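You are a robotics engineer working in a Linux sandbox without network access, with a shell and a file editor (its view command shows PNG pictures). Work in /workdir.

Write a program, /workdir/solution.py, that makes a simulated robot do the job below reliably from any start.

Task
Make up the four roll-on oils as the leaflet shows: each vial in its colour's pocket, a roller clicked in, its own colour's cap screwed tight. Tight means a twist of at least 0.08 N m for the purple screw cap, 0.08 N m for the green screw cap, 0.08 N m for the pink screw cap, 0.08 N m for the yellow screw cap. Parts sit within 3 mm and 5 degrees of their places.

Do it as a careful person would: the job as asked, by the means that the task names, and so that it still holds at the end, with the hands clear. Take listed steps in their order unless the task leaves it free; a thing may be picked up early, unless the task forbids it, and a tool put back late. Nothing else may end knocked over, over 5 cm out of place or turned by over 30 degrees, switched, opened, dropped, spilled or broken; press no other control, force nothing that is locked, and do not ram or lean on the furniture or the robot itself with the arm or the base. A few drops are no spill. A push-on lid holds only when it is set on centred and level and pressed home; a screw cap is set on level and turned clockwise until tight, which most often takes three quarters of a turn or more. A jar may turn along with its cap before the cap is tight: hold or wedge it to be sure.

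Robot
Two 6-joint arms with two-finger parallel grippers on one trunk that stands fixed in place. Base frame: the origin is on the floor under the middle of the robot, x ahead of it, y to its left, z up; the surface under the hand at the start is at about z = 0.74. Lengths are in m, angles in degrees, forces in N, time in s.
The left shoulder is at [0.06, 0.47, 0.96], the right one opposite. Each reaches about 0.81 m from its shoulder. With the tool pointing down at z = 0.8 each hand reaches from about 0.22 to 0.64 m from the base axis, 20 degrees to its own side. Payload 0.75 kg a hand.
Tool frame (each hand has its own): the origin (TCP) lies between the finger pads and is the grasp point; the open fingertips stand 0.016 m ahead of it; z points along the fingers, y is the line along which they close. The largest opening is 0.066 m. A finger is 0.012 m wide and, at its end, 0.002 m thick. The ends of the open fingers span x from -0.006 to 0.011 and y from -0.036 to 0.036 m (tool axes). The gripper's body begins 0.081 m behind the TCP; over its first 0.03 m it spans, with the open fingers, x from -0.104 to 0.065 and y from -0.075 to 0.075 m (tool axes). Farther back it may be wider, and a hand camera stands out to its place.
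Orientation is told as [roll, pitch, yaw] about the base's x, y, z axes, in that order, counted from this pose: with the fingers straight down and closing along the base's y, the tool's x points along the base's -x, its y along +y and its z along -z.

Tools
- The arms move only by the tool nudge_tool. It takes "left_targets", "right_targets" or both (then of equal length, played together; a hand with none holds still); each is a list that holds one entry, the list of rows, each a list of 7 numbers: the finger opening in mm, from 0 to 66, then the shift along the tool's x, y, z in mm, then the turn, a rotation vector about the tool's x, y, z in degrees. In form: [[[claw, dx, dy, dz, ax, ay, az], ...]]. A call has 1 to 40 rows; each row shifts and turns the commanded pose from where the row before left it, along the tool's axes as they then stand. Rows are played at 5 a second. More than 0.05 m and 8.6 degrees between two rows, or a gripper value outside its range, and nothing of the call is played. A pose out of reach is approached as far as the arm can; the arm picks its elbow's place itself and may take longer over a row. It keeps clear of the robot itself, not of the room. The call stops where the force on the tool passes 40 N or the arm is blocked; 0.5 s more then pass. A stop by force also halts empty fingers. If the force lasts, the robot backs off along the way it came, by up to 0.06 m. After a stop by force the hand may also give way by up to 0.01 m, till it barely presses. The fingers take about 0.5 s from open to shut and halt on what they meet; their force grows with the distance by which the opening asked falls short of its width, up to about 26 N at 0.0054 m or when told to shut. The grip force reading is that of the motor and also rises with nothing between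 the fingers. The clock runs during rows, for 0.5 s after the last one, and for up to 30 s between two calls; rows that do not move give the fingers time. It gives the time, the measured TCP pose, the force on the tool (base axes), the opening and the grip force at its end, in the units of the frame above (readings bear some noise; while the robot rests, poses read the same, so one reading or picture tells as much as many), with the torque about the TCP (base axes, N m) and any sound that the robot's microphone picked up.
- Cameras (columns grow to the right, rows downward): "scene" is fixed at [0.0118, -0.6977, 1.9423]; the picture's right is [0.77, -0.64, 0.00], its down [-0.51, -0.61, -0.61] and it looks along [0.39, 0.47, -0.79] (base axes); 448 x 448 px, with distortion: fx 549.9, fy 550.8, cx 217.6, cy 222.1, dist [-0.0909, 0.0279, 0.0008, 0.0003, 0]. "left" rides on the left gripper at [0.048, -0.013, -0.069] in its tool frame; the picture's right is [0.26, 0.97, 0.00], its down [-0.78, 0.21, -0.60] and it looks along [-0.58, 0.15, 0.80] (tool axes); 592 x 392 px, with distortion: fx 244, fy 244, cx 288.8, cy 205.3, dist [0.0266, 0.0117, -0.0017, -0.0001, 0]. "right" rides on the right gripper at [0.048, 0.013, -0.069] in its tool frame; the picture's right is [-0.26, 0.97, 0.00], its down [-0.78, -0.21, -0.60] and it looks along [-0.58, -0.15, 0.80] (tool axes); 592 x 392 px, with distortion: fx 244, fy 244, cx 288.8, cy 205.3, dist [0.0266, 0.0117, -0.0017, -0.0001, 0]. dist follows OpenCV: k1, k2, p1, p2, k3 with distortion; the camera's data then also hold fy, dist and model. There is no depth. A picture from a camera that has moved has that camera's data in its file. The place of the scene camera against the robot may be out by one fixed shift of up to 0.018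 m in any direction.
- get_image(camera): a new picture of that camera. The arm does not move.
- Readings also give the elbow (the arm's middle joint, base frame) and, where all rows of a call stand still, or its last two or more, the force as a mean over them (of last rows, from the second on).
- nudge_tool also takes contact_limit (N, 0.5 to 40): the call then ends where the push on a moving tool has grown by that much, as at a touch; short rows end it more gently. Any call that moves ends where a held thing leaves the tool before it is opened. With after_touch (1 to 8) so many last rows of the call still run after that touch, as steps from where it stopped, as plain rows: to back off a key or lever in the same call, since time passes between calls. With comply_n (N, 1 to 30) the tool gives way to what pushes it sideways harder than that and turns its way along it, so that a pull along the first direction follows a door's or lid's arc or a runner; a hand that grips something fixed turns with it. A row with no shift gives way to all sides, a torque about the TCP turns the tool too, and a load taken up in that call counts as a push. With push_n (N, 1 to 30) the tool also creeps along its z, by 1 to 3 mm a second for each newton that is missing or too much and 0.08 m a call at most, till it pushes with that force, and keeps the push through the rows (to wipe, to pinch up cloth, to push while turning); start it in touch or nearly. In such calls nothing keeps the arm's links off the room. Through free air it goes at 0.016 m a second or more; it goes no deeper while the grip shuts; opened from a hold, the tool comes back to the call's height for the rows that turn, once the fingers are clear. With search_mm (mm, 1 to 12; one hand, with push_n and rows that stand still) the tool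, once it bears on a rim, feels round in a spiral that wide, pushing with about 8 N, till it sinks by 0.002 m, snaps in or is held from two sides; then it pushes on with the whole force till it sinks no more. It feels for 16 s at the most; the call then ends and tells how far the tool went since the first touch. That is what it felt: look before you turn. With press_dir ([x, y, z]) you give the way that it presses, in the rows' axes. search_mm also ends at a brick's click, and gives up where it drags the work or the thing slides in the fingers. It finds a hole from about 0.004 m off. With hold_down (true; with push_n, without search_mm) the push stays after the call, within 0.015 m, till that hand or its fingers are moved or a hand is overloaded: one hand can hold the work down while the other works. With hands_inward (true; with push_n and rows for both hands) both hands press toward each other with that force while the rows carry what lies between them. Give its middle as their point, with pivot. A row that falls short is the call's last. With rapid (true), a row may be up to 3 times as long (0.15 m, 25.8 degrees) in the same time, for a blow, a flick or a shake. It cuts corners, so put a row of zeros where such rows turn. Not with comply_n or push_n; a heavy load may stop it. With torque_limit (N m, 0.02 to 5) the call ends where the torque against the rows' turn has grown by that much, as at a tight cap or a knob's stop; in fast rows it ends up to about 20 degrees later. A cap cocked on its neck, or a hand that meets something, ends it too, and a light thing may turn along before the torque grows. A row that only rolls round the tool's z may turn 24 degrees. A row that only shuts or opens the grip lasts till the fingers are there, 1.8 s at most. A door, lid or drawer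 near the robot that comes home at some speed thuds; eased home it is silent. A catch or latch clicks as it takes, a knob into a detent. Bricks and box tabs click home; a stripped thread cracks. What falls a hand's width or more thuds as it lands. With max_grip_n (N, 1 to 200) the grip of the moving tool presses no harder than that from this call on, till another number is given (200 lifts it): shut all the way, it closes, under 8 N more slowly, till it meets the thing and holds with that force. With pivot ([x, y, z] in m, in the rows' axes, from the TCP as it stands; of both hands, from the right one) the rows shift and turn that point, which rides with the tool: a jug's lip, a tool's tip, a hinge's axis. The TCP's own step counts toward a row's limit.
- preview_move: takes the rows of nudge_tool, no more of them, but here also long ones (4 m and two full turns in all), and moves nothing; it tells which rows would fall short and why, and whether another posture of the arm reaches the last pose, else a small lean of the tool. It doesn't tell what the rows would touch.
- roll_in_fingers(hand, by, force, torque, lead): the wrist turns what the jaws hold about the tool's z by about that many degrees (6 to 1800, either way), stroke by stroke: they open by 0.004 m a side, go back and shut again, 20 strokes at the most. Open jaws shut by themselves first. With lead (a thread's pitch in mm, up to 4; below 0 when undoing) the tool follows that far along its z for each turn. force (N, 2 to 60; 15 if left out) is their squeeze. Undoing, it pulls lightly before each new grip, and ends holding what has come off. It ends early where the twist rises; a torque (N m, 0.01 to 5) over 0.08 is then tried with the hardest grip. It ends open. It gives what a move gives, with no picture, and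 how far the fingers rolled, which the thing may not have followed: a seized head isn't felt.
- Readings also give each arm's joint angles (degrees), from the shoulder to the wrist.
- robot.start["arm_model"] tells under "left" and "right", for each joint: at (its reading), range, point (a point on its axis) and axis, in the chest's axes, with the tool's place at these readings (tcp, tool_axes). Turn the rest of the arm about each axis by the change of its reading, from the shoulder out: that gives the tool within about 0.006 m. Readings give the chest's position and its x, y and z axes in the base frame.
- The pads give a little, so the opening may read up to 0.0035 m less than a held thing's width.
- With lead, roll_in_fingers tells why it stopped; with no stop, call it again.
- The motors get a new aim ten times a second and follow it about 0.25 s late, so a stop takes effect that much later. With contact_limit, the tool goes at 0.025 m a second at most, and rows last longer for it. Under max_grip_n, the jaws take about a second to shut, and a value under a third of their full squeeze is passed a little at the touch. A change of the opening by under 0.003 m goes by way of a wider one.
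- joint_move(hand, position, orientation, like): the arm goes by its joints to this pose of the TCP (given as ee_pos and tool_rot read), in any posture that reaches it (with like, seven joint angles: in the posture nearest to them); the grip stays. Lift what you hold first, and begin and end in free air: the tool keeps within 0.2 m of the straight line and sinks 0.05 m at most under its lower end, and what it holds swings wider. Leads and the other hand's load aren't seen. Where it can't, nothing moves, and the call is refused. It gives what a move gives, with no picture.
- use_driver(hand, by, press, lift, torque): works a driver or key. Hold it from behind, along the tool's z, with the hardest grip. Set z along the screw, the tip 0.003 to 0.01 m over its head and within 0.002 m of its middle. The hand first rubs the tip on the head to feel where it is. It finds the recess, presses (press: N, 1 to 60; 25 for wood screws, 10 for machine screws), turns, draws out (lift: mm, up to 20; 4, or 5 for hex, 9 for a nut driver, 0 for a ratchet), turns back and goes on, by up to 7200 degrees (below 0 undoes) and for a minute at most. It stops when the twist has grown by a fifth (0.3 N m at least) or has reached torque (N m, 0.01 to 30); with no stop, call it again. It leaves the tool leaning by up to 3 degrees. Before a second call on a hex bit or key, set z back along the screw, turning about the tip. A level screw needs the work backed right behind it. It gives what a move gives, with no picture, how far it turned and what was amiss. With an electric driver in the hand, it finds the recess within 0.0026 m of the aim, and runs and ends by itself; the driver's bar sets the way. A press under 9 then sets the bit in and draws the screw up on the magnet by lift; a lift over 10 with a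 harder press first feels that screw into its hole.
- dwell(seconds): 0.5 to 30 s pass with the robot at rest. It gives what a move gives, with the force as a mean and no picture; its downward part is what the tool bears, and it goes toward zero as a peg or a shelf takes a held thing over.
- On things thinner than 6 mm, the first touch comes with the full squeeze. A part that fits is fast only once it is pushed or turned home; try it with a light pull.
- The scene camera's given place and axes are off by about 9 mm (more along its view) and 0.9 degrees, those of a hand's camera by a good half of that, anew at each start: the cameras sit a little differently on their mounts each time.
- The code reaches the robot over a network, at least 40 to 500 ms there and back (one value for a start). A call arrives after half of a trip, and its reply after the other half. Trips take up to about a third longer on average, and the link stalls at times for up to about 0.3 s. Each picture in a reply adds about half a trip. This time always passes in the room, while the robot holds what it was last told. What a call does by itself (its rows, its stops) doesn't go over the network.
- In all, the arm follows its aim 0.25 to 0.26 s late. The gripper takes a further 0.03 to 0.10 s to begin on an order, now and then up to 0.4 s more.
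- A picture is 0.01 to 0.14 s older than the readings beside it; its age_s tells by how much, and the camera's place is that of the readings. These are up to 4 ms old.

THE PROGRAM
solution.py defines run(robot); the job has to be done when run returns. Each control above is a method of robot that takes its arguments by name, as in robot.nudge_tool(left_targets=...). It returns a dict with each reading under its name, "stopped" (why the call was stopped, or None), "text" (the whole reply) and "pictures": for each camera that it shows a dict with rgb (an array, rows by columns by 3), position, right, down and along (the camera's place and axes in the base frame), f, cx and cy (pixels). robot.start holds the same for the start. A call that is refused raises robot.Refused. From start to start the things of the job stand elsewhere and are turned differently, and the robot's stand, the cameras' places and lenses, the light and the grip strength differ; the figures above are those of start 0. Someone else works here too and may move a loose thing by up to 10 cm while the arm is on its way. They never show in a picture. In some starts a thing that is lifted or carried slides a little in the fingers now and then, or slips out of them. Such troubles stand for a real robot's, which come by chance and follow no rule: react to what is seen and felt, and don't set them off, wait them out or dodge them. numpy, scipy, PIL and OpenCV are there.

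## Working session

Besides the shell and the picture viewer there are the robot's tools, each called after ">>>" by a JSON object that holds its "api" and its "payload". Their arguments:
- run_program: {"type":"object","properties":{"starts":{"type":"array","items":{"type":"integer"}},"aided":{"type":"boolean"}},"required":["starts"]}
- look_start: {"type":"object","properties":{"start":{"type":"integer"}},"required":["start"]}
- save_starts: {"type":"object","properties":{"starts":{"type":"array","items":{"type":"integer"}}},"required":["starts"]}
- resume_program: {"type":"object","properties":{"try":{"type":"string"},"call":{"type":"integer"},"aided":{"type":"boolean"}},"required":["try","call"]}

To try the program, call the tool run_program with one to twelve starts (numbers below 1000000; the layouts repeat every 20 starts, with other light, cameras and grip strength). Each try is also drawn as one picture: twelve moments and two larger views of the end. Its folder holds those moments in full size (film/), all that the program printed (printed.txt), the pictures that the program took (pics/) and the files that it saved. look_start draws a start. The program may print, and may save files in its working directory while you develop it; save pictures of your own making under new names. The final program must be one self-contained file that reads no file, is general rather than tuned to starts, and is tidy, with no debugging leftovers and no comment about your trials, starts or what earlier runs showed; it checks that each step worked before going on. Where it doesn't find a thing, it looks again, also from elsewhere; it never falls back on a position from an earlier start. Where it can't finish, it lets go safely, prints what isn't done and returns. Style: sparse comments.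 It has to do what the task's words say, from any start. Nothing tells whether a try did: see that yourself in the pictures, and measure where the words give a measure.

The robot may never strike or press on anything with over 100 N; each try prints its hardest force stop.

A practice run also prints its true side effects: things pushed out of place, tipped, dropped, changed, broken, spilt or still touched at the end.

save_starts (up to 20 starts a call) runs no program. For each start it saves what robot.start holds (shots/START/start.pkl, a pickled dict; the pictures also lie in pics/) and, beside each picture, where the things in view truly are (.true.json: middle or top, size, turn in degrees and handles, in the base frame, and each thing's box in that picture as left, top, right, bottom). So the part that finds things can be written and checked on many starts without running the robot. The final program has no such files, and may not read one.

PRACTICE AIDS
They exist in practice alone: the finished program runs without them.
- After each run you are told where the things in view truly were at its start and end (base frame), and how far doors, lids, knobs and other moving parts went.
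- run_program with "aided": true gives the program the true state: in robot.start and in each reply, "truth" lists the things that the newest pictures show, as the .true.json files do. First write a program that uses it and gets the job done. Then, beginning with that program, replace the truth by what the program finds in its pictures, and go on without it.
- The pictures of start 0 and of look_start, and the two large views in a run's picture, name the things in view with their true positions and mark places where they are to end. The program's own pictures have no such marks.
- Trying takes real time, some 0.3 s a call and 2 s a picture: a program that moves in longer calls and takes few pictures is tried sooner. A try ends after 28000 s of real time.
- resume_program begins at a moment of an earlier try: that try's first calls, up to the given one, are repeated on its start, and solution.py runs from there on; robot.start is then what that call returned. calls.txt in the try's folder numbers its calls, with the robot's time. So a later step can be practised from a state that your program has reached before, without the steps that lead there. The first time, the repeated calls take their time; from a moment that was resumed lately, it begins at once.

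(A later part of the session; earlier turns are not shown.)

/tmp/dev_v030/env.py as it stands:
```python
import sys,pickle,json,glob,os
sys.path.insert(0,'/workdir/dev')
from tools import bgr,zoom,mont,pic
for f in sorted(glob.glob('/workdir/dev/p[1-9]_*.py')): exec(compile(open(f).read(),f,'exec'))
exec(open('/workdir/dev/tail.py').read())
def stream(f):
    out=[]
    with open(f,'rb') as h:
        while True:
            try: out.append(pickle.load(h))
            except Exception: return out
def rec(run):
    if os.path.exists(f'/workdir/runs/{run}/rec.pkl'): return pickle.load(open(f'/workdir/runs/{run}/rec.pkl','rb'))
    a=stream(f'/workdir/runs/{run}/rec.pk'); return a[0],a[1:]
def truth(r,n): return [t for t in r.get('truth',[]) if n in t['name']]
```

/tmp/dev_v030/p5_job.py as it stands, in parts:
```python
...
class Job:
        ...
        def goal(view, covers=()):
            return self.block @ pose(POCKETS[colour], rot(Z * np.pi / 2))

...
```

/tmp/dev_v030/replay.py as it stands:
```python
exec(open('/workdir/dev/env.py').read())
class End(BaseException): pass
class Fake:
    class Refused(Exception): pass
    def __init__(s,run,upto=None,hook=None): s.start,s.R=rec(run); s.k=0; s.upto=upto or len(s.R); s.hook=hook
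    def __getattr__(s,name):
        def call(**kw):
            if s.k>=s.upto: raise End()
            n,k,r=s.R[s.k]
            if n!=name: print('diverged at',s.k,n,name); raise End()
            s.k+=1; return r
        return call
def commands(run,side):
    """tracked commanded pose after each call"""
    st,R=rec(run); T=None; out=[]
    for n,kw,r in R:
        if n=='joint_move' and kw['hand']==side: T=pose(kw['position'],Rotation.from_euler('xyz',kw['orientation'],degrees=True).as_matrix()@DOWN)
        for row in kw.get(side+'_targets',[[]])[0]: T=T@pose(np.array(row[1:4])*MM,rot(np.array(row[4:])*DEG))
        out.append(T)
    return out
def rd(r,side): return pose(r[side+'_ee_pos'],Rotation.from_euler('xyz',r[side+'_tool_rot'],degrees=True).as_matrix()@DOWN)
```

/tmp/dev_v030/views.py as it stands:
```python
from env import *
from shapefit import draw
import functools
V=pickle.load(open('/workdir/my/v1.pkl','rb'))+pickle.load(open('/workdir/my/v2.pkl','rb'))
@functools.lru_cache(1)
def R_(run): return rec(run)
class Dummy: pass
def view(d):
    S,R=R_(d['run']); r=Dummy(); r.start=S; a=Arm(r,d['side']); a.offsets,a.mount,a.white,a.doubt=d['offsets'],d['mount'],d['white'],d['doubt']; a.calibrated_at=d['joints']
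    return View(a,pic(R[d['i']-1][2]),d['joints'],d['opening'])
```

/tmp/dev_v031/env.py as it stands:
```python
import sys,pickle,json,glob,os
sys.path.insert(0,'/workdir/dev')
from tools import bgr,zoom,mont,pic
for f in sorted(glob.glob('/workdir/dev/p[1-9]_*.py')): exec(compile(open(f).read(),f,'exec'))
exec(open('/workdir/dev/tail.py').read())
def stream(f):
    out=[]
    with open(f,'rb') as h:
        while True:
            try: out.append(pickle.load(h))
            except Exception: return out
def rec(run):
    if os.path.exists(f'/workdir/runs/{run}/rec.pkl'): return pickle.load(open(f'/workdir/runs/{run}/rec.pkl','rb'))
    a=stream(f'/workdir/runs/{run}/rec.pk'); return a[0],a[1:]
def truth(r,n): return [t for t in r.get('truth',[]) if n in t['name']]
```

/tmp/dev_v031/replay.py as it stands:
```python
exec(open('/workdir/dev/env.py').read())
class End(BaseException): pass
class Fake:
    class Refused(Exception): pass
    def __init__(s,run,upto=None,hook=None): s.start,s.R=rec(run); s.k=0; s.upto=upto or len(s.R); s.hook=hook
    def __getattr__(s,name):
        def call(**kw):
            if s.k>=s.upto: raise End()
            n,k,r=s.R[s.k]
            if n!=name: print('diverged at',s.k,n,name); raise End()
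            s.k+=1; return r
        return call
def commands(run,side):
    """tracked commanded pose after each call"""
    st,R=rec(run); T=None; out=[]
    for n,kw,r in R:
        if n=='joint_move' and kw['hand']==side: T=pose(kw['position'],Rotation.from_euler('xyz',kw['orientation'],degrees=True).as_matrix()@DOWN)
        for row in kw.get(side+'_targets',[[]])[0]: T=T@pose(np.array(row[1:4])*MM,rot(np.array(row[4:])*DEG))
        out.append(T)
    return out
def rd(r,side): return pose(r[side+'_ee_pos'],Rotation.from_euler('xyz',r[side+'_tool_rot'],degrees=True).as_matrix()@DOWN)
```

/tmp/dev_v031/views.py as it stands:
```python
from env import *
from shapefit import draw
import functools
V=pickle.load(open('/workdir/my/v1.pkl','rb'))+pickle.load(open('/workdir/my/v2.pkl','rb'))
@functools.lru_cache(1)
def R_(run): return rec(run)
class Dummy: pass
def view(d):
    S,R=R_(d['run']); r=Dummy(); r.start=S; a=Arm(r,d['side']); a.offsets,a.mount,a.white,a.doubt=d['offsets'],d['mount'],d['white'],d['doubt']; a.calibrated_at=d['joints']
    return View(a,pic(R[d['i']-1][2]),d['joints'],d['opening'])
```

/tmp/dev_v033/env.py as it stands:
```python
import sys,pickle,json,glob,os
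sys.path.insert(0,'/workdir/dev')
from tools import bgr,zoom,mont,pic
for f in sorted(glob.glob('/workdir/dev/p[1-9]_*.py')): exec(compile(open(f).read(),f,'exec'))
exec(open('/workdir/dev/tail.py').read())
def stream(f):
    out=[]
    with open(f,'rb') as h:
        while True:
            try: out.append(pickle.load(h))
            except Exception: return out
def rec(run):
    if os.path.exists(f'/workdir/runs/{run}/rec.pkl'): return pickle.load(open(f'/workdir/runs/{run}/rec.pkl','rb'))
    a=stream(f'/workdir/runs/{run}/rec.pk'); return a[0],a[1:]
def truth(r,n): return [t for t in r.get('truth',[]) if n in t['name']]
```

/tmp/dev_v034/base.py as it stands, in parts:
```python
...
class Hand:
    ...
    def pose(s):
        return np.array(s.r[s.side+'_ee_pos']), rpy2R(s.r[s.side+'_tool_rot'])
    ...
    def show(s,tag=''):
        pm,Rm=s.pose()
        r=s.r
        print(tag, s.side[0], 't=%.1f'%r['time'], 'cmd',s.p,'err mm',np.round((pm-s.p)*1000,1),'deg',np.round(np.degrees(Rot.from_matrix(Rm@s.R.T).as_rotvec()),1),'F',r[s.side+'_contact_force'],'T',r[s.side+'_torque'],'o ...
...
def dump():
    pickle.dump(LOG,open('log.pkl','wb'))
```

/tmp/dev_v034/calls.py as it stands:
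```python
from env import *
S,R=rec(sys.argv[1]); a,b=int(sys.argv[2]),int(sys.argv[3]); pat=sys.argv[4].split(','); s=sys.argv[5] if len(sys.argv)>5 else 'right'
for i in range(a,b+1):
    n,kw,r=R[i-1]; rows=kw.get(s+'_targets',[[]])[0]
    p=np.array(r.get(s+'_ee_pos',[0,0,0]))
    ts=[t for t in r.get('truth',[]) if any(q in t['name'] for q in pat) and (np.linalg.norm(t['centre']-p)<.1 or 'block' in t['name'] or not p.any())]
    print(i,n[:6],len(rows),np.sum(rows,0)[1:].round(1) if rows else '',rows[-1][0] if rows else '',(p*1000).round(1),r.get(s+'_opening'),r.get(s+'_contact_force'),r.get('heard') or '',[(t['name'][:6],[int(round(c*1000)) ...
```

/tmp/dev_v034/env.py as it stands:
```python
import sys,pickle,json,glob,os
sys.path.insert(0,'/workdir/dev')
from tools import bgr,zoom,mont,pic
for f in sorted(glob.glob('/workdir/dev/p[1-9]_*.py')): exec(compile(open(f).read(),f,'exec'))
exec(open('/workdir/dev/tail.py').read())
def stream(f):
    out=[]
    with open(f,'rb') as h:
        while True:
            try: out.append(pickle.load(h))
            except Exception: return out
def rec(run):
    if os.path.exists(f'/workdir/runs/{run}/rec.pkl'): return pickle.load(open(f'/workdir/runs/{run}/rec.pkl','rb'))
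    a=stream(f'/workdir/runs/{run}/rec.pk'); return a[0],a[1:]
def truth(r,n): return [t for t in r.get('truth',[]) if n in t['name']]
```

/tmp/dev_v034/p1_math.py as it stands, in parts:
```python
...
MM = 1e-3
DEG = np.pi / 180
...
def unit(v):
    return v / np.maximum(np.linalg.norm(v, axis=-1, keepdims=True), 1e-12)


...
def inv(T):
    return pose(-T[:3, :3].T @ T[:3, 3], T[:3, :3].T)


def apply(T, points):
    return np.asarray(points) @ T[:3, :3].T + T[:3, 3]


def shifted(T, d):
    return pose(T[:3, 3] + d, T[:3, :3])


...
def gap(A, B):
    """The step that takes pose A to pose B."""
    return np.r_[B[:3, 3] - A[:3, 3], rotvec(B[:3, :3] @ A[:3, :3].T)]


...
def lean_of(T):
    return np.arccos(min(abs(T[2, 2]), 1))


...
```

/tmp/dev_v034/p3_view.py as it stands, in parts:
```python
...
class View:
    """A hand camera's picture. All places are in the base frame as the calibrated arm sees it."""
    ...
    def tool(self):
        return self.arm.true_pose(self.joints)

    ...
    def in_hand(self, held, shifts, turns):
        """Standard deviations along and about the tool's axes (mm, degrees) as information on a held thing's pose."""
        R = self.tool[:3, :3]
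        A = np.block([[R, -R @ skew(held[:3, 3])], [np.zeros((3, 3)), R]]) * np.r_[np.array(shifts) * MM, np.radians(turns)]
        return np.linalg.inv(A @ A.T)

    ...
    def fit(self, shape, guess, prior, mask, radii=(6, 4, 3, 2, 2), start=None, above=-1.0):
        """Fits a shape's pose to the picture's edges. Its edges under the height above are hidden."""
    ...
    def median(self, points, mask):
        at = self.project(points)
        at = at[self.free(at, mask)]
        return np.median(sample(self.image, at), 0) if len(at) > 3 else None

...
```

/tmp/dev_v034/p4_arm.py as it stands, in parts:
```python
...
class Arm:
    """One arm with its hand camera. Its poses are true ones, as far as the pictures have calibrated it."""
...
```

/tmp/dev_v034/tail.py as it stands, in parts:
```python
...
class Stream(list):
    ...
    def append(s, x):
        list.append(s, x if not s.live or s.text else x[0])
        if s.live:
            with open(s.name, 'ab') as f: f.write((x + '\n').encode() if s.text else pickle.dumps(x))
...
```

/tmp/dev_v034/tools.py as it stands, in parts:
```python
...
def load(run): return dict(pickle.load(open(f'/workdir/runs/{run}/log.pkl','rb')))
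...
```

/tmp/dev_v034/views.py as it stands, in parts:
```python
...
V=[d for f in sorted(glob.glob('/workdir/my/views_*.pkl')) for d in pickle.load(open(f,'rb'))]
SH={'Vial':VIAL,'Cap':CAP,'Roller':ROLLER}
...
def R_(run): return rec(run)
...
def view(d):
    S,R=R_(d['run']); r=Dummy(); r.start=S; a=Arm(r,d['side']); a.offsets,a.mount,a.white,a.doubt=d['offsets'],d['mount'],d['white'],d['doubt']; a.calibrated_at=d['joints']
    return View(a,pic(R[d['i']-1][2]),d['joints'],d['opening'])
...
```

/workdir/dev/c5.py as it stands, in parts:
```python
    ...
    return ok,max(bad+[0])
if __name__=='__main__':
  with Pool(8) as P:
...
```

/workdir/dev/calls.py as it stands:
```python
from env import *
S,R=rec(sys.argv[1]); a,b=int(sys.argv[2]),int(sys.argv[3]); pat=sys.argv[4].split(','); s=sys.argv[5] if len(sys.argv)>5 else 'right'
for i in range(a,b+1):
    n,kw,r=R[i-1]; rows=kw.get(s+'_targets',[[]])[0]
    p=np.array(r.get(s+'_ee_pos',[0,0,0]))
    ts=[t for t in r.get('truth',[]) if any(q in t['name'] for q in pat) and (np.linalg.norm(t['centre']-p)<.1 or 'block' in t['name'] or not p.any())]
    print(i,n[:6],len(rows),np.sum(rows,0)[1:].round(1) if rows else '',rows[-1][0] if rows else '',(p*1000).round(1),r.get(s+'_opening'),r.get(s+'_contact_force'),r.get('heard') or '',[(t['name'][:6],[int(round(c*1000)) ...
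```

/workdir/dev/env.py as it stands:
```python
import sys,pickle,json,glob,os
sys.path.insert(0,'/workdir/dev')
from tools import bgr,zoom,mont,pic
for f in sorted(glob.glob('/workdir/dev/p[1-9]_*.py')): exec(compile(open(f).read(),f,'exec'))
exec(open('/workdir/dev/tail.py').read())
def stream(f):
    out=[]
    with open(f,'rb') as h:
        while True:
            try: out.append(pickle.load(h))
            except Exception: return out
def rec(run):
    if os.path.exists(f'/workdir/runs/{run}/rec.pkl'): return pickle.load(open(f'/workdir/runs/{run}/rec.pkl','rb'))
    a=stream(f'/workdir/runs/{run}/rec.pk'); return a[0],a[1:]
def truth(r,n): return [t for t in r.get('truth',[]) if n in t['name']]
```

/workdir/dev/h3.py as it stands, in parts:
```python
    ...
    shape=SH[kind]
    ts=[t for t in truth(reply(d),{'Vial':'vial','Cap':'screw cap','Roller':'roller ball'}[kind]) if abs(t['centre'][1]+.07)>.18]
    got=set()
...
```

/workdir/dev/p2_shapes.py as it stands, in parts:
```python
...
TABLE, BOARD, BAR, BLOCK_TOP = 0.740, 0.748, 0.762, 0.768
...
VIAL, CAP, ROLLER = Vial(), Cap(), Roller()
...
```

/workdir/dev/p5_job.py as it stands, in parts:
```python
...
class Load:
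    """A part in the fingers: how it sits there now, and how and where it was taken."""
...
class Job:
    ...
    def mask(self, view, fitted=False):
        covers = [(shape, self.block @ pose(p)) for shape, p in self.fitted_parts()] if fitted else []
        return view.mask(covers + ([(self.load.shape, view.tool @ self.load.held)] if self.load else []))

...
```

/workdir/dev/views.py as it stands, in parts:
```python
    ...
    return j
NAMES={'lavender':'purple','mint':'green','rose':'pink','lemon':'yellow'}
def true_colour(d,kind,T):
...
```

View /workdir/my/a.png

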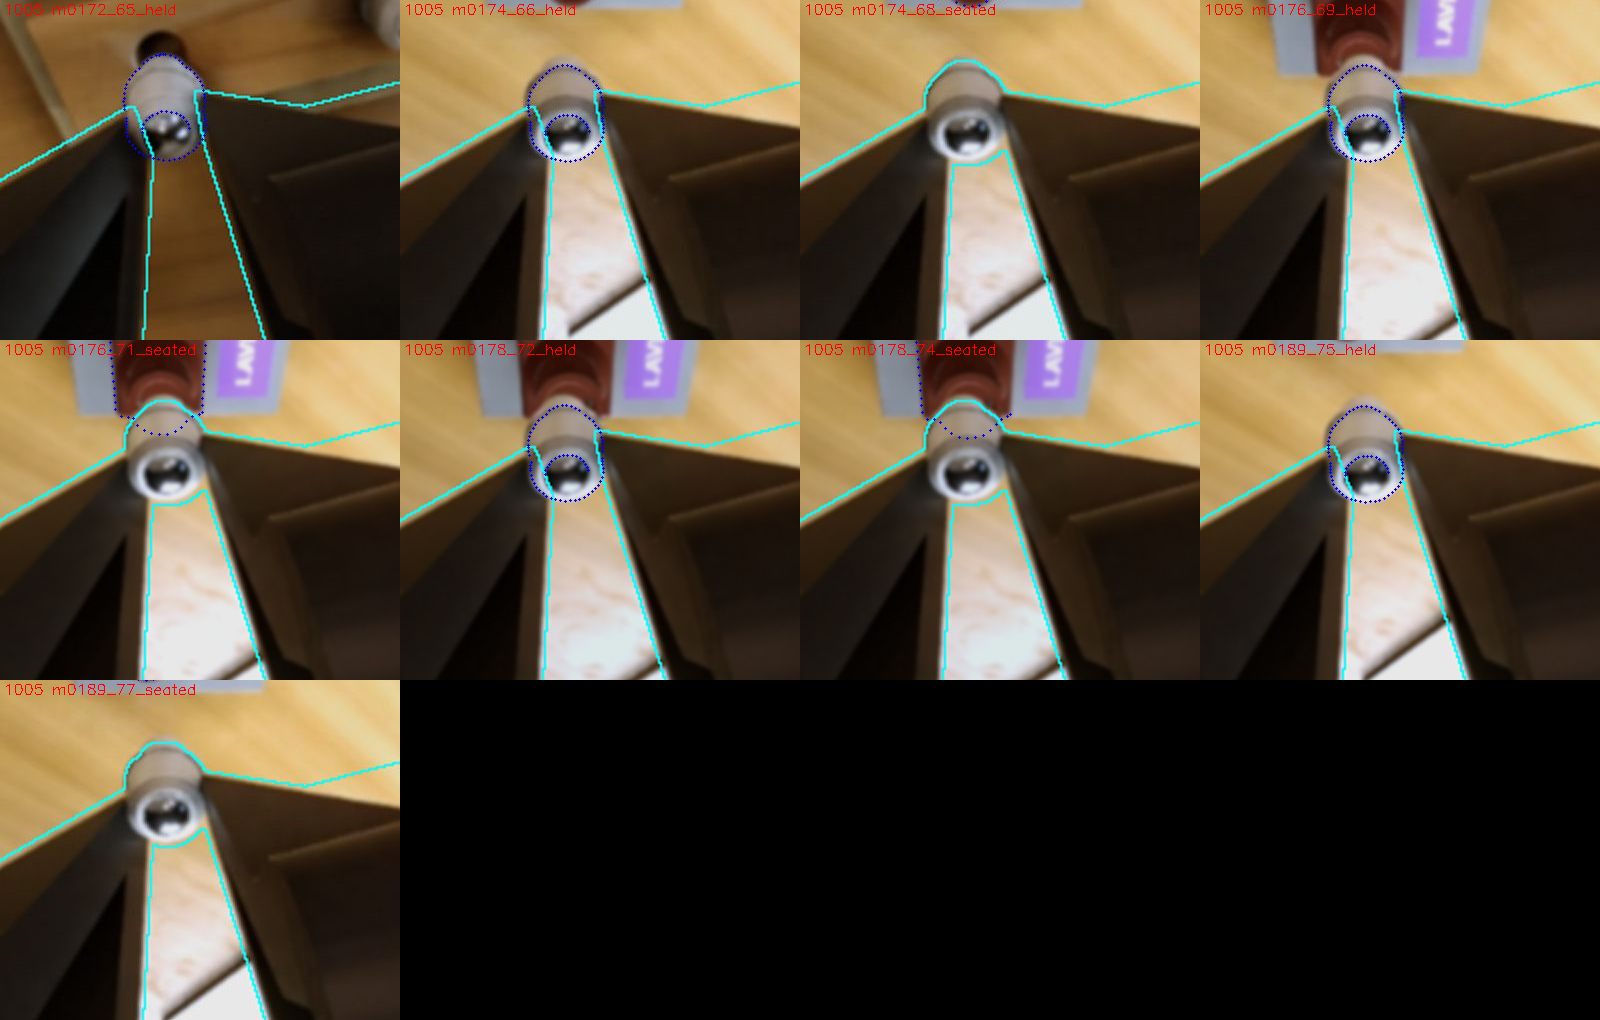

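```bash
cd /workdir/dev; (python3 replay.py /tmp/dev_v034 037_start1005 037_start1002 037_start1009 037_start1010 037_start1020 > /tmp/r1.txt 2>&1 &) ; python3 replay.py /tmp/dev_v034 037_start1051 037_start1038 037_start1039 037_start1044 037_start1046 | grep 037_; sleep 20; grep 037_ /tmp/r1.txt
```

```text
037_start1051 702 702 246
037_start1038 639 639 207
037_start1039 616 616 208
037_start1044 624 624 206
037_start1046 639 639 210
```

```bash
cd /workdir; awk '$1>=166 && $1<=217' runs/037_start1051/notes.txt | grep -v -e '^\.' -e haul -e 'part roller' -e 'block ' -e calib -e seated | cut -c1-200 | sed 's/lavender/lav/; s/roller b/r/; s/calibrate right/cal/' | head -32; awk '$1>=275 && $1<=290' runs/037_start1051/notes.txt | grep -e press -e sound -e ' in ' | cut -c1-180
```

```text
  167   near 0 [ 0.35 -0.12  0.08  0.    0.    0.  ]
  167 colour purple [0. 0. 0. 0.] r[599, -357, 764]/-82/0
  168 grip 0.0137 31.9 [ 6.64  0.   16.07 -0.12 10.46  0.2 ] r[599, -358, 765]/-82/1
  170   held 35 52 SLID 44 51 [ 0.93  0.09 -1.66 -1.5  -0.91  0.11] 0.0137 r[599, -358, 786]/-82/1
  172   held 20 42  [-0.1  -0.04 -0.48 -0.21  1.19 -0.04] 0.0137 lav[412, -50, 788]/-153/0 r[418, -44, 870]/-44/1
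  172 over 0.045 [ 6.22  6.04 -0.17 -0.26  1.13 -0.36] lav[412, -50, 788]/-153/0 r[418, -44, 870]/-44/1
  174   held 23 37 SLID 41 70 [ 3.23  1.15  6.56 -1.82 13.08  0.58] 0.0137 lav[412, -50, 788]/-153/0 r[412, -50, 846]/-44/1
  174 over 0.022 [ 2.69  2.81 -9.23 -8.84  9.8  -0.78] lav[412, -50, 788]/-153/0 r[412, -50, 846]/-44/1
  176   held 18 55  [-0.28 -0.03  0.14  0.08 -0.48 -0.03] 0.0137 lav[412, -50, 788]/-153/0 r[413, -49, 848]/-43/14
  176 over 0.013 [ 0.87  1.69  2.34  0.55 -0.41 -0.01] lav[412, -50, 788]/-153/0 r[413, -49, 848]/-43/14
  178 in [-0.63 -1.36  1.5  -0.22  0.14 -0.16] [-0.7 -1.7 -1.3] lav[412, -50, 788]/-153/0 r[412, -52, 835]/-44/13
  179 press 8 [-1.64 -2.46 -0.89 -0.48  0.45 -0.22] [-0.64 -0.29  1.35] lav[412, -51, 788]/-153/1 r[411, -53, 833]/-44/12
  180 press 14 [-4.35 -3.67 -5.66 -0.93  1.02 -0.04] [0.02 1.34 8.22] lav[411, -52, 789]/-153/4 r[408, -54, 828]/-44/12
  181 press 20 [-5.14 -3.18 -6.26 -0.79  1.03 -0.  ] [ 0.94  1.54 17.69] lav[411, -52, 789]/-153/5 r[407, -54, 827]/-43/12
  182 press 26 [-5.33 -3.08 -6.45 -0.74  1.1   0.13] [ 0.78 -0.09 24.19] lav[411, -52, 788]/-153/5 r[407, -54, 827]/-43/11
  182 RETRY roller
  184   held 20 54  [-0.14 -0.12  0.01 -0.09 -0.19  0.05] 0.0137 lav[413, -51, 788]/-153/0 r[394, -74, 879]/-44/12
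  184 over 0.045 [-19.51 -23.59   2.22   0.47  -0.61   0.61] lav[413, -51, 788]/-153/0 r[394, -74, 879]/-44/12
  186   held 19 42  [ 0.04 -0.02  0.02 -0.1   0.07  0.03] 0.0137 lav[413, -51, 788]/-153/0 r[415, -51, 856]/-44/12
  186 over 0.022 [ 1.86  0.77  1.65 -0.01 -0.3   0.4 ] lav[413, -51, 788]/-153/0 r[415, -51, 856]/-44/12
  188   held 23 60  [-0.16  0.06  0.11 -0.16 -0.3   0.1 ] 0.0137 lav[413, -51, 788]/-153/0 r[413, -52, 845]/-44/11
  188 over 0.013 [-0.19 -0.78 -0.97 -0.02  0.19  0.26] lav[413, -51, 788]/-153/0 r[413, -52, 845]/-44/11
  189 in [0.09 0.76 1.68 0.13 0.15 0.24] [ 0.5  0.7 -0.2] lav[413, -50, 788]/-153/1 r[414, -50, 835]/-44/11
  190 press 8 [-0.12  0.76  1.57  0.06  0.21  0.24] [-1.53 -1.64  4.06] lav[413, -51, 788]/-153/0 r[413, -50, 835]/-44/11
  191 press 14 [-2.63 -1.15 -5.62 -0.66  0.77  0.33] [0.62 1.03 4.92] lav[412, -51, 788]/-153/1 r[411, -52, 828]/-44/10
  192 press 20 [-2.92 -1.06 -6.31 -0.46  0.85  0.31] [ 0.6   0.65 16.59] lav[412, -51, 788]/-153/1 r[410, -52, 827]/-44/10
  193 press 26 [-2.72 -0.87 -6.81 -0.33  0.86  0.14] [ 0.45  0.33 21.89] lav[412, -51, 788]/-153/1 r[411, -52, 827]/-45/8
  193 RETRY roller
  195   held 21 49  [-0.24  0.12 -0.37 -0.5   0.5   0.14] 0.0137 lav[412, -51, 788]/-153/0 r[396, -74, 879]/-45/9
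  195 over 0.045 [-15.99 -22.74   2.08   0.2    0.6   -0.27] lav[412, -51, 788]/-153/0 r[396, -74, 879]/-45/9
  197   held 25 50  [-0.23 -0.18  0.16  0.21 -0.25 -0.11] 0.0137 lav[412, -51, 788]/-153/0 r[412, -52, 854]/-45/9
  197 over 0.022 [-0.21  0.05 -0.54  0.07  0.04 -0.12] lav[412, -51, 788]/-153/0 r[412, -52, 854]/-45/9
  281 in [-0.3  -0.9   2.16 -0.07  0.13 -0.14] [-1.4 -1.9 -1.1] mint oil[365, -75, 788]/-153/0 roller b[364, -76, 829]/-34/2
  282 press 8 [-1.3  -0.9   1.17 -0.17  0.33 -0.22] [-0.67 -0.32  1.2 ] mint oil[364, -75, 788]/-153/1 roller b[364, -76, 828]/-34/2
  283 sound snap mint oil[364, -76, 788]/-153/2 roller b[363, -76, 827]/-33/2
  283 press 14 [-2.2  -1.51  0.07 -0.34  0.45 -0.12] [-0.03 -0.62 10.13] mint oil[364, -76, 788]/-153/2 roller b[363, -76, 827]/-33/2
  284 sound pop mint oil[364, -76, 788]/-154/1 roller b[363, -77, 827]/-34/1
```

```bash
cd /workdir; grep 037_ /tmp/r1.txt; grep -c 'sound pop' runs/0[23]*/notes.txt | grep -v ':0'; cd dev; python3 calls.py 037_start1051 281 286 'mint,roller ball' | cut -c1-220; python3 calls.py 037_start1005 357 364 'lav,roller ball' | cut -c1-220; python3 - <<'EOF'
from env import *
S,R=rec('037_start1051'); print(R[283][2]['text'][-400:]); print(R[283][1])
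EOF
```

```text
runs/037_start1005/notes.txt:1
runs/037_start1051/notes.txt:1
281 nudge_ 11 [ 2.5  1.  10.5 -0.   0.   0. ] 0.0 [365.  -71.8 844. ] 0.0139 [-1.4, -1.9, -1.1]  [('mint o', [365, -75, 788], -153.0, 0), ('roller', [413, -50, 827], -38.0, 0), ('roller', [364, -76, 829], -34.0, 2)]
282 nudge_ 8 [ 8.5  0.6 10.3 -0.1  1.8  0.1] 0.0 [364.  -71.8 843. ] 0.0139 [0.0, -0.1, 1.3]  [('mint o', [364, -75, 788], -153.0, 1), ('roller', [413, -50, 827], -38.0, 0), ('roller', [364, -76, 828], -34.0, 2)]
283 nudge_ 8 [ 6.4  1.5  8.7 -0.1  1.4  0. ] 0.0 [363.1 -72.4 841.9] 0.0139 [0.0, -1.0, 8.3] snap [('mint o', [364, -76, 788], -153.0, 2), ('roller', [413, -50, 827], -38.0, 0), ('roller', [363, -76, 827], -33.0, 2)]
284 nudge_ 2 [-11.5  -1.1 -18.    0.   -2.7  -0. ] 0.0 [363.1 -72.5 842.2] 0.0139 [-1.7, -1.7, -0.1] pop [('mint o', [364, -76, 788], -154.0, 1), ('roller', [413, -50, 827], -38.0, 0), ('roller', [363, -77, 827], -34.0, 
285 nudge_ 4 [0. 0. 0. 0. 0. 0.] 27.900000000000002 [363.5 -72.2 842.5] 0.0278 [1.2, 1.0, -0.5]  [('mint o', [364, -75, 788], -154.0, 0), ('roller', [413, -50, 827], -38.0, 0), ('roller', [364, -75, 826], -33.0, 0)]
286 nudge_ 9 [ -6.   -2.1 -25.    0.    0.    0.1] 27.900000000000002 [364.5 -71.4 869. ] 0.0278 [1.4, 0.9, -0.4]  [('mint o', [364, -75, 788], -154.0, 0), ('roller', [413, -50, 827], -38.0, 0), ('roller', [364, -75, 826
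357 nudge_ 5 [ 0.6  0.4  0.2 -0.   0.  -0.1] 0.0 [405.7 -33.1 853.7] 0.0138 [-0.8, -1.1, -1.2]  [('lavend', [405, -30, 788], -143.0, 0), ('roller', [404, -32, 839], -47.0, 5)]
358 nudge_ 11 [ 4.1 -0.3 10.   0.1 -0.   0.1] 0.0 [405.7 -32.9 843.8] 0.0138 [-0.2, 0.0, -0.5]  [('lavend', [405, -31, 788], -143.0, 1), ('roller', [405, -32, 829], -47.0, 5)]
359 nudge_ 8 [11.6 -0.6 10.7  0.3  1.9 -0.2] 0.0 [405.3 -33.6 842.8] 0.0138 [-0.7, -1.4, 1.3]  [('lavend', [405, -31, 788], -143.0, 2), ('roller', [404, -33, 828], -47.0, 5)]
360 nudge_ 8 [ 9.4 -0.5  9.3  0.4  1.7  0. ] 0.0 [404.4 -33.4 842. ] 0.0138 [1.3, 2.6, 9.3]  [('lavend', [404, -31, 788], -143.0, 2), ('roller', [403, -33, 828], -47.0, 4)]
361 nudge_ 8 [8.9 0.5 9.3 0.2 1.6 0. ] 0.0 [404.3 -33.4 841.5] 0.0139 [0.8, -0.1, 17.1] snap [('lavend', [404, -31, 788], -143.0, 2), ('roller', [403, -33, 827], -47.0, 4)]
362 nudge_ 2 [-26.1   1.  -29.8  -0.   -4.8  -0.2] 0.0 [403.6 -32.5 842.1] 0.0138 [2.7, 2.9, 2.5] pop [('lavend', [404, -31, 788], -143.0, 2), ('roller', [403, -32, 828], -47.0, 4)]
363 nudge_ 4 [0. 0. 0. 0. 0. 0.] 27.799999999999997 [402.6 -32.8 841.7] 0.0282 [2.3, 1.9, -0.8]  [('lavend', [405, -30, 788], -143.0, 0), ('roller', [405, -30, 828], -48.0, 0)]
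364 nudge_ 9 [ -9.4   2.1 -23.5   0.3  -0.1  -0.2] 27.799999999999997 [400.2 -32.5 866.7] 0.0282 [-0.3, 0.9, 0.6]  [('lavend', [405, -30, 788], -143.0, 0), ('roller', [405, -30, 828], -48.0, 0)]
right_contact_force: [-1.7, -1.7, -0.1]
right_torque: [0.06, -0.03, 0.03]
right_opening: 0.0139
right_gripper_force: 31.1
right_joint angles: [54.4, 29.9, 0.0, 90.9, -6.0, 47.6, 4.9]
right_elbow: [0.1784, -0.3068, 1.1911]
right joints allow a turn about the tool's z of: [170.0, -180.0]
chest position: [-0.0001, 0.0, 0.9601]
chest axes: [[1.0, 0.0, 0.0], [0.0, 1.0, 0.0], [0.0, 0.0, 1.0]]
heard: pop
{'right_targets': [[[0.0, -11.4963, -1.1185, -17.98, 0.0399, -2.6554, -0.0226], [0.0, 0.0, 0.0, 0.0, -0.0, -0.0, -0.0]]]}
```

```bash
cd /workdir/dev; grep 037_ /tmp/r1.txt; cat > k5.py <<'EOF'
"""Collects, for each carried part, its held views with the true offset to its goal."""
from views import *
L=[]; cur=None
for k,d in enumerate(V):
    if d['title']=='held':
        if cur is None or cur['run']!=d['run'] or not np.allclose(cur['next'],d['load'][1]):
            cur=dict(run=d['run'],shape=d['load'][0],taken=d['load'][1],views=[]); L.append(cur)
        v=view(d); S,R=R_(d['run']); r=R[d['i']-1][2]
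        cur['next']=inv(v.tool)@d['items'][0][1]
        e=dict(d=d,pic=pic(r),old=cur['next'],tool=None)
        for q in V[k+1:k+3]:
            if q['i']==d['i'] and q['title']=='seated':
                w=view(q); vial=q['items'][0][1]; name={'Roller':'roller ball','Cap':'screw cap'}.get(cur['shape'])
                if name:
                    tv=min(truth(r,'vial'),key=lambda t:np.linalg.norm(t['centre']-vial[:3,3]),default=None)
                    tr=min(truth(r,name),key=lambda t:np.linalg.norm(t['centre']-(w.tool@cur['next'])[:3,3]),default=None)
                    if tv and tr: e.update(tool=w.tool,vial=apply(vial,Z*.036),true=np.array(tr['centre'])-tv['centre'],tilt=tr['tilt'])
        cur['views'].append(e); cur['start']={a:b for a,b in S.items()}
for l in L:
    l['start']['pictures']={s:{a:b for a,b in p.items() if a!='rgb'} for s,p in l['start']['pictures'].items()}
for s in SH: pickle.dump([l for l in L if l['shape']==s],open(f'/workdir/my/loads_{s}.pkl','wb')); print(s,sum(l['shape']==s for l in L),sum(len(l['views']) for l in L if l['shape']==s))
EOF
time python3 k5.py; ls -la ../my/loads*
```

```text
037_start1005 487 487 218
037_start1002 615 615 205
037_start1009 599 599 207
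037_start1010 636 636 208
037_start1020 642 642 206
Vial 98 530
Cap 93 342
Roller 105 459
-rw-r--r-- 1 agent agent 239104734 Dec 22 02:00 ../my/loads_Cap.pkl
-rw-r--r-- 1 agent agent 320826047 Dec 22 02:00 ../my/loads_Roller.pkl
-rw-r--r-- 1 agent agent 370292249 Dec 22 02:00 ../my/loads_Vial.pkl
real	0m31.122s
user	0m16.505s
sys	0m13.053s
```

```bash
cd /workdir/dev; df -h /workdir | tail -1; cat > k6.py <<'EOF'
"""Runs an in-hand tracker over the stored loads and compares with the truth."""
from env import *
import env
env.mark=mark=lambda *a:None
SH={'Vial':VIAL,'Cap':CAP,'Roller':ROLLER}
class Dummy: pass
def mk(l,e):
    d=e['d']; r=Dummy(); r.start=l['start']; a=Arm(r,d['side']); a.offsets,a.mount,a.white,a.doubt=d['offsets'],d['mount'],d['white'],d['doubt']; a.calibrated_at=d['joints']
    return View(a,e['pic'],d['joints'],d['opening'])
def error(l,e,held):
    """estimated minus true offset, in (tool-forward, tool-side, up), and the lean error"""
    if e['tool'] is None: return None
    T=e['tool']@held; c=apply(T,Z*(0.0025 if l['shape']=='Roller' else .015)); m=(c-e['vial']-e['true'])*1000
    f=unit(e['tool'][:3,0]*[1,1,0]); s=np.cross(Z,f)
    return np.array([m@f,m@s,m[2],lean_of(T)/DEG-e['tilt']])
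def report(name,rows):
    a=np.array([r[2] for r in rows]); m=np.median(a,0)
    print(name,len(a),'median',m,'sd',a.std(0),'95%',np.percentile(abs(a-m),95,axis=0),'max',abs(a-m).max(0))
    bad=[r for r in rows if abs(r[2]-m)[:2].max()>1.8 or abs(r[2]-m)[2]>3.2 or abs(r[2][3])>6]
    seen={}
    for r in bad: seen.setdefault(r[0],[]).append((r[1],r[2].round(1).tolist()))
    for k,v in seen.items(): print('   ',k,len(v),v[:3])
def evaluate(L,track):
    rows=[]
    for l in L:
        j=Job.__new__(Job); j.retrying=False; j.load=None
        for e in l['views']:
            v=mk(l,e)
            if j.load is None: j.load=Load(v.arm,SH[l['shape']],v.arm.pose@l['taken'])
            try: track(j,v)
            except Trouble as t: print('   trouble',l['run'],e['d']['i'],t)
            x=error(l,e,j.load.held); e['new']=j.load.held
            if x is not None: rows.append((l['run'],e['d']['i'],x))
    return rows
if __name__=='__main__':
    L=pickle.load(open(f'/workdir/my/loads_{sys.argv[1]}.pkl','rb'))
    if sys.argv[1]=='Roller': L=[l for l in L if not (l['run']=='033_start45' and l['views'][0]['d']['i']>330)]
    report('old',[(l['run'],e['d']['i'],error(l,e,e['old'])) for l in L for e in l['views'] if e['tool'] is not None])
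    report('taken',[(l['run'],e['d']['i'],error(l,e,l['taken'])) for l in L for e in l['views'] if e['tool'] is not None])
    if len(sys.argv)>2: report('new',evaluate(L,Job.see_held))
EOF
python3 k6.py Roller; python3 k6.py Cap
```

```text
/dev/vda        252G  8.1G   74G  10% /
old 325 median [ 0.1   0.05  0.42 -0.66] sd [1.4  0.65 2.52 2.35] 95% [3.84 1.26 6.41 4.75] max [ 6.49  1.96 10.69 12.86]
    031_start41 1 [(230, [1.1, 1.9, 0.7, 0.4])]
    032_start51 1 [(285, [-0.2, 2.0, 0.7, -0.4])]
    032_start54 3 [(241, [-2.7, -0.4, -3.5, -0.3]), (243, [-2.2, -0.2, -3.6, 0.3]), (245, [-2.2, -0.2, -3.9, -0.8])]
    037_start1002 3 [(171, [1.6, -0.3, 3.7, -0.7]), (173, [1.7, -0.8, 3.7, -0.5]), (175, [1.8, -0.5, 3.8, -0.8])]
    037_start1005 28 [(174, [-3.6, 0.9, -3.9, 1.3]), (176, [-3.5, 1.2, -4.7, -2.6]), (178, [-3.8, 1.3, -5.2, -2.5])]
    037_start1009 2 [(164, [2.1, 0.8, 0.1, -0.4]), (219, [0.1, 1.9, -0.2, 0.8])]
    037_start1020 1 [(271, [-1.7, -0.1, 0.4, -1.4])]
    037_start1039 2 [(200, [-1.7, 1.9, -1.1, 0.6]), (228, [-0.5, 1.9, 0.2, -0.5])]
    037_start1051 11 [(174, [1.2, -0.4, -5.9, 12.2]), (176, [-0.2, -0.6, -6.2, -13.3]), (184, [1.1, -0.0, -5.3, -11.2])]
taken 325 median [-0.35 -0.14  0.38 -0.03] sd [0.9  0.65 2.03 1.16] 95% [1.96 1.18 2.96 1.89] max [3.1  1.87 9.59 7.81]
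    031_start46 1 [(270, [1.6, 1.1, 3.2, -0.1])]
    032_start51 1 [(285, [-0.3, 1.7, -0.3, -0.4])]
    032_start54 1 [(272, [1.5, 0.1, 1.6, 1.3])]
    032_start56 1 [(350, [-2.3, -0.8, -0.5, 0.7])]
    032_start58 1 [(310, [0.3, -0.2, 3.8, 0.4])]
    037_start1002 5 [(171, [0.3, -0.1, 4.1, 0.3]), (173, [0.2, -0.6, 4.1, -0.0]), (175, [0.3, -0.4, 4.2, 0.5])]
    037_start1005 14 [(261, [-3.1, -0.9, -8.6, -0.3]), (263, [-2.8, -0.8, -8.2, -1.3]), (265, [-2.9, -0.7, -8.9, -0.4])]
    037_start1009 1 [(164, [1.6, 0.7, 0.3, -0.4])]
    037_start1039 1 [(228, [-1.2, 1.7, -0.2, 0.5])]
    037_start1044 1 [(259, [1.9, -0.1, 2.4, 0.7])]
old 249 median [ 0.05 -0.09  0.62 -0.28] sd [0.59 0.63 0.63 0.63] 95% [1.1  1.15 1.14 1.24] max [1.5  2.21 3.26 2.09]
    037_start1002 1 [(459, [-0.0, -1.8, 3.9, -0.1])]
    037_start1046 1 [(297, [0.3, -2.0, 0.9, -0.4])]
    037_start1051 1 [(530, [1.1, -2.3, 3.6, -0.1])]
taken 249 median [-0.01 -0.16  0.31  0.17] sd [0.6  0.62 0.83 0.63] 95% [1.1  1.17 1.59 1.11] max [2.23 2.21 3.46 1.83]
    033_start48 1 [(423, [2.2, -0.7, 1.3, -1.0])]
    037_start1002 1 [(459, [-0.2, -1.9, 3.8, 0.3])]
    037_start1046 1 [(297, [0.2, -2.0, 0.8, 0.5])]
    037_start1051 2 [(530, [1.0, -2.4, 3.5, 0.2]), (624, [-0.1, -2.0, -0.0, -0.4])]
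```

```bash
cd /workdir/dev; cat > k7.py <<'EOF'
from k6 import *
L=pickle.load(open(f'/workdir/my/loads_{sys.argv[1]}.pkl','rb'))
L=[l for l in L if not (l['shape']=='Roller' and (l['run']=='033_start45' and l['views'][0]['d']['i']>330 or l['run']=='037_start1005' and 240<l['views'][0]['d']['i']<320))]
def tracker(lat,ax,ry,step,bonus,radii,log=False):
    def track(j,v):
        load=j.load; sh=load.shape; mask=v.mask(); T0=v.tool@load.taken; prev=getattr(load,'drop',0); out=[]
        for drop in np.arange(0,10.1,step)*MM:
            g=shifted(T0,-Z*drop); h=inv(v.tool)@g
            f=v.fit(sh,g,v.in_hand(shifted(h,-sh.grip_point),(lat,.3,ax),(1,ry,1)),mask,radii)
            s=T0[2,3]-f.pose[2,3]
            out.append((f.score*(bonus if abs(s-prev)<1.5*MM else 1),s,f))
        sc,load.drop,f=max(out,key=lambda o:o[0]); load.held=inv(v.tool)@f.pose; shares.append(f.share)
    return track
for a in eval(sys.argv[2]):
    shares=[]; report(str(a),evaluate(L,tracker(*a))); print('  shares',np.percentile(shares,[0,1,5,50]))
EOF
python3 k7.py Roller '[(.4,.8,3,2,1.2,(3,2,2)),(.3,.6,1.5,1.5,1.2,(2,2,2)),(.5,.6,1.5,1.5,1.4,(3,2,2))]' | cut -c1-170
```

```text
(0.4, 0.8, 3, 2, 1.2, (3, 2, 2)) 313 median [-0.24  0.06  0.12  0.65] sd [0.75 0.65 0.74 1.71] 95% [1.5  1.23 1.48 3.52] max [2.42 2.04 2.88 8.14]
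    031_start46 1 [(270, [1.6, 1.0, -0.1, 0.4])]
    032_start51 1 [(285, [-0.5, 2.0, 0.5, 0.1])]
    032_start58 1 [(249, [1.6, -0.3, 0.9, -0.6])]
    037_start1002 1 [(229, [-2.4, 0.3, -2.0, -1.3])]
    037_start1005 1 [(355, [-1.0, -0.3, -2.5, 8.8])]
    037_start1009 2 [(164, [2.2, 0.9, 0.1, 0.1]), (219, [-0.1, 2.0, -0.5, 0.9])]
    037_start1020 2 [(269, [-2.1, 0.3, -0.2, -0.7]), (271, [-2.1, 0.0, -0.0, -1.3])]
    037_start1039 1 [(228, [-1.2, 2.1, -1.3, 0.9])]
    037_start1044 1 [(259, [1.8, -0.0, 2.3, 0.8])]
  shares [0.4  0.42 0.55 0.78]
(0.3, 0.6, 1.5, 1.5, 1.2, (2, 2, 2)) 313 median [-0.21  0.07  0.08  0.32] sd [0.73 0.66 0.76 1.56] 95% [1.46 1.24 1.53 2.89] max [2.24 2.04 2.68 8.38]
    031_start41 1 [(230, [0.7, 1.9, 0.4, 1.2])]
    032_start51 1 [(285, [-0.4, 2.0, 0.6, -0.2])]
    032_start56 1 [(350, [-2.1, -0.6, -1.8, 2.5])]
    037_start1002 1 [(229, [-2.4, 0.2, -1.8, -1.5])]
    037_start1005 2 [(351, [0.2, -0.1, -1.2, -6.3]), (355, [-1.0, -0.3, -2.4, 8.7])]
    037_start1009 2 [(164, [2.0, 0.8, 0.0, -0.4]), (219, [-0.0, 1.9, -0.3, 0.9])]
    037_start1020 2 [(269, [-2.0, 0.3, -0.1, -1.0]), (271, [-2.0, -0.0, 0.1, -1.7])]
    037_start1039 1 [(228, [-1.1, 2.1, -1.3, 0.9])]
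    037_start1044 1 [(259, [1.9, -0.1, 2.4, -1.4])]
  shares [0.32 0.4  0.54 0.77]
(0.5, 0.6, 1.5, 1.5, 1.4, (3, 2, 2)) 313 median [-0.16  0.05  0.17  0.25] sd [0.77 0.66 0.8  1.52] 95% [1.56 1.24 1.67 2.9 ] max [2.41 2.05 2.75 8.42]
    031_start41 1 [(230, [0.9, 1.9, 0.5, 0.9])]
    032_start51 1 [(285, [-0.6, 2.0, 0.4, -0.2])]
    032_start56 1 [(350, [-2.0, -0.6, -1.7, 2.6])]
    032_start58 1 [(249, [1.8, -0.3, 1.0, -0.4])]
    033_start56 1 [(216, [1.8, 1.2, 1.3, 1.3])]
    037_start1002 1 [(229, [-2.2, 0.2, -1.6, -1.5])]
    037_start1005 2 [(351, [0.3, -0.1, -1.0, -6.6]), (355, [-1.1, -0.3, -2.5, 8.7])]
    037_start1009 1 [(164, [2.3, 0.8, 0.2, 0.1])]
    037_start1020 2 [(269, [-2.0, 0.3, -0.2, -1.0]), (271, [-2.4, 0.1, -0.4, -1.4])]
    037_start1039 1 [(228, [-1.2, 2.1, -1.3, 0.9])]
    037_start1044 1 [(259, [1.8, -0.0, 2.4, -1.5])]
  shares [0.37 0.42 0.54 0.78]
```

```bash
cd /workdir/dev; cat > k8.py <<'EOF'
from k6 import *
L=pickle.load(open(f'/workdir/my/loads_{sys.argv[1]}.pkl','rb'))
L=[l for l in L if not (l['shape']=='Roller' and (l['run']=='033_start45' and l['views'][0]['d']['i']>330 or l['run']=='037_start1005' and 240<l['views'][0]['d']['i']<320))]
def tracker(sh_,tu,step,lim,bonus,radii):
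    def track(j,v):
        load=j.load; sh=load.shape; mask=v.mask(); T0=v.tool@load.taken; prev=getattr(load,'drop',0); out=[]
        above=17*MM if sh is VIAL and (v.tool@load.held)[2,3]<BLOCK_TOP-3*MM and np.linalg.norm((v.tool@load.held)[:2,3])<.5 else -1
        for drop in sorted(np.arange(0,lim,step)*MM,key=lambda d:abs(d-prev)):
            g=shifted(T0,-Z*drop); h=inv(v.tool)@g
            f=v.fit(sh,g,v.in_hand(shifted(h,-sh.grip_point),sh_,tu),mask,radii,above=above)
            s=T0[2,3]-f.pose[2,3]
            out.append((f.score*(bonus if abs(s-prev)<1.5*MM else 1),s,f))
            if f.share>.85: break
        sc,load.drop,f=max(out,key=lambda o:o[0]); load.held=inv(v.tool)@f.pose; shares.append(f.share)
    return track
for a in eval(sys.argv[2]):
    shares=[]; rows=evaluate(L,tracker(*a))
    if rows: report(str(a),rows)
    else:
        g=[(l['run'],e['d']['i'],show(gap(e['old'],e['new'])),show(gap(l['taken'],e['new']))) for l in L for e in l['views']]
        A=np.array([x[2] for x in g]); print(a,'vs old: sd',A.std(0),'max',abs(A).max(0),'vs taken 50/95/100',np.percentile(abs(np.array([x[3] for x in g])),[50,95,100],axis=0))
        for x in [x for x in g if abs(x[2][:3]).max()>1.3][:8]: print('   ',*x)
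    print('  shares',np.percentile(shares,[0,1,5,50]))
EOF
python3 k8.py Vial '[((1,1,1.5),(2,3,3),3,33,1.2,(5,3,2,2))]' | cut -c1-190 & python3 k8.py Cap '[((.4,.3,1),(1,1.5,1),2,20,1.2,(3,2,2)),((.7,.3,1),(1,2,1),2,20,1.2,(3,2,2))]' | cut -c1-170; wait; python3 k8.py Roller '[((.3,.3,.6),(1,1,1),1.5,11,1.2,(3,2,2)),((.3,.3,.6),(.5,1.3,1),1.5,11,1.2,(2,2,2))]' | cut -c1-170
```

```text
((0.4, 0.3, 1), (1, 1.5, 1), 2, 20, 1.2, (3, 2, 2)) 249 median [ 0.05 -0.09  0.62 -0.01] sd [0.57 0.62 0.61 0.63] 95% [1.1  1.16 1.09 1.07] max [1.71 2.22 3.19 1.85]
    037_start1046 1 [(297, [0.3, -2.0, 0.9, 0.1])]
    037_start1051 1 [(530, [1.0, -2.3, 3.2, 0.3])]
  shares [0.59 0.73 0.83 0.93]
((0.7, 0.3, 1), (1, 2, 1), 2, 20, 1.2, (3, 2, 2)) 249 median [ 0.04 -0.09  0.63 -0.03] sd [0.58 0.63 0.61 0.65] 95% [1.09 1.16 1.1  1.07] max [1.56 2.22 3.17 2.1 ]
    037_start1046 1 [(297, [0.3, -2.0, 1.0, 0.1])]
    037_start1051 1 [(530, [1.1, -2.3, 3.2, 0.4])]
  shares [0.62 0.73 0.83 0.94]
((1, 1, 1.5), (2, 3, 3), 3, 33, 1.2, (5, 3, 2, 2)) vs old: sd [0.34 0.21 1.06 0.43 0.75 0.47] max [ 5.62  1.6  23.9   2.98 14.27  3.19] vs taken 50/95/100 [[ 0.32  0.15  0.37  0.31  0.29  0.
 [ 2.47  0.85  3.49  1.47  4.31  1.4 ]
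 [14.6   1.93 15.43  2.8  11.33  4.02]]
    032_start51 222 [-0.07  0.38  1.32 -0.63  0.56 -1.48] [ 1.    1.18  5.44 -1.07  0.33 -0.95]
    032_start52 89 [-1.39  1.11  0.81 -2.98 -2.68 -1.78] [ 4.95  0.88 -5.35 -2.77 10.92 -3.1 ]
    032_start52 183 [-2.35  1.17  1.77 -2.62 -4.47 -2.01] [ 3.65  0.84 -3.23 -1.61  6.52 -2.34]
    032_start52 189 [-1.37  0.42  1.04 -0.14 -3.12  0.86] [ 4.61 -0.22 -3.9   1.07  7.88  0.97]
    032_start52 195 [  5.62   0.39  23.9   -0.52 -14.27  -0.05] [14.6   0.03 15.43  0.41  3.74 -0.03]
    037_start1010 60 [ 2.83 -1.25 -1.59  1.45  3.76 -0.22] [ 3.11 -1.11  0.54  1.22  3.32 -0.21]
    037_start1010 142 [ 2.49  0.11 -0.5  -0.39  3.68 -1.13] [ 2.25  0.21  1.19 -0.79  3.15 -1.83]
    037_start1039 112 [ 1.86 -1.5  -1.03  2.03  1.81  1.42] [ 2.98 -1.31  4.67  1.78  0.65  1.44]
  shares [0.35 0.55 0.62 0.79]
((0.3, 0.3, 0.6), (1, 1, 1), 1.5, 11, 1.2, (3, 2, 2)) 313 median [-0.18  0.04  0.17  0.03] sd [0.72 0.66 1.   1.41] 95% [1.41 1.25 1.62 2.54] max [ 2.2   2.06 11.08  8.5 
    031_start41 1 [(230, [0.8, 1.9, 0.4, 0.7])]
    032_start51 1 [(285, [-0.4, 2.0, 0.6, -0.7])]
    032_start56 1 [(350, [-2.0, -0.6, -1.8, 1.7])]
    037_start1002 2 [(229, [-2.4, 0.3, -1.8, -1.7]), (233, [-2.2, 1.1, -1.6, -3.8])]
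    037_start1005 3 [(351, [0.2, -0.1, -1.2, -6.9]), (353, [-0.1, -0.5, -3.3, -3.0]), (355, [-1.0, -0.3, -2.5, 8.5])]
    037_start1009 2 [(164, [2.0, 0.9, -0.0, -0.3]), (219, [-0.3, 2.0, -0.8, 0.6])]
    037_start1039 1 [(228, [-1.2, 2.1, -1.3, 0.8])]
    037_start1044 2 [(228, [-0.6, -0.6, -10.9, 0.9]), (259, [1.8, -0.1, 2.4, -1.0])]
  shares [0.33 0.38 0.53 0.77]
((0.3, 0.3, 0.6), (0.5, 1.3, 1), 1.5, 11, 1.2, (2, 2, 2)) 313 median [-0.17  0.04  0.12  0.37] sd [0.73 0.66 1.44 1.48] 95% [1.41 1.27 1.81 2.68] max [ 2.18  2.02 11.12  
    031_start41 1 [(230, [0.7, 1.9, 0.4, 0.9])]
    032_start51 1 [(285, [-0.4, 1.9, 0.6, -0.7])]
    032_start56 1 [(350, [-2.1, -0.6, -1.8, 2.4])]
    037_start1002 2 [(229, [-2.3, 0.3, -1.8, -1.8]), (233, [-2.0, 1.1, -1.3, -3.8])]
    037_start1005 2 [(351, [0.2, -0.2, -1.2, -6.6]), (355, [-1.0, -0.3, -2.4, 8.7])]
    037_start1009 1 [(164, [2.0, 0.7, -0.0, -0.4])]
    037_start1020 2 [(269, [-2.0, 0.3, -0.1, -1.4]), (271, [-2.0, 0.0, 0.1, -1.2])]
    037_start1039 1 [(228, [-1.2, 2.1, -1.3, 0.8])]
    037_start1044 2 [(228, [-0.7, -0.6, -11.0, 1.3]), (259, [1.9, -0.0, 2.4, -0.4])]
    037_start1051 3 [(207, [-0.7, -0.6, -10.4, 5.9]), (209, [-0.6, -0.3, -11.0, 5.6]), (211, [-0.6, -0.5, -10.5, 3.7])]
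  shares [0.35 0.38 0.5  0.76]
```

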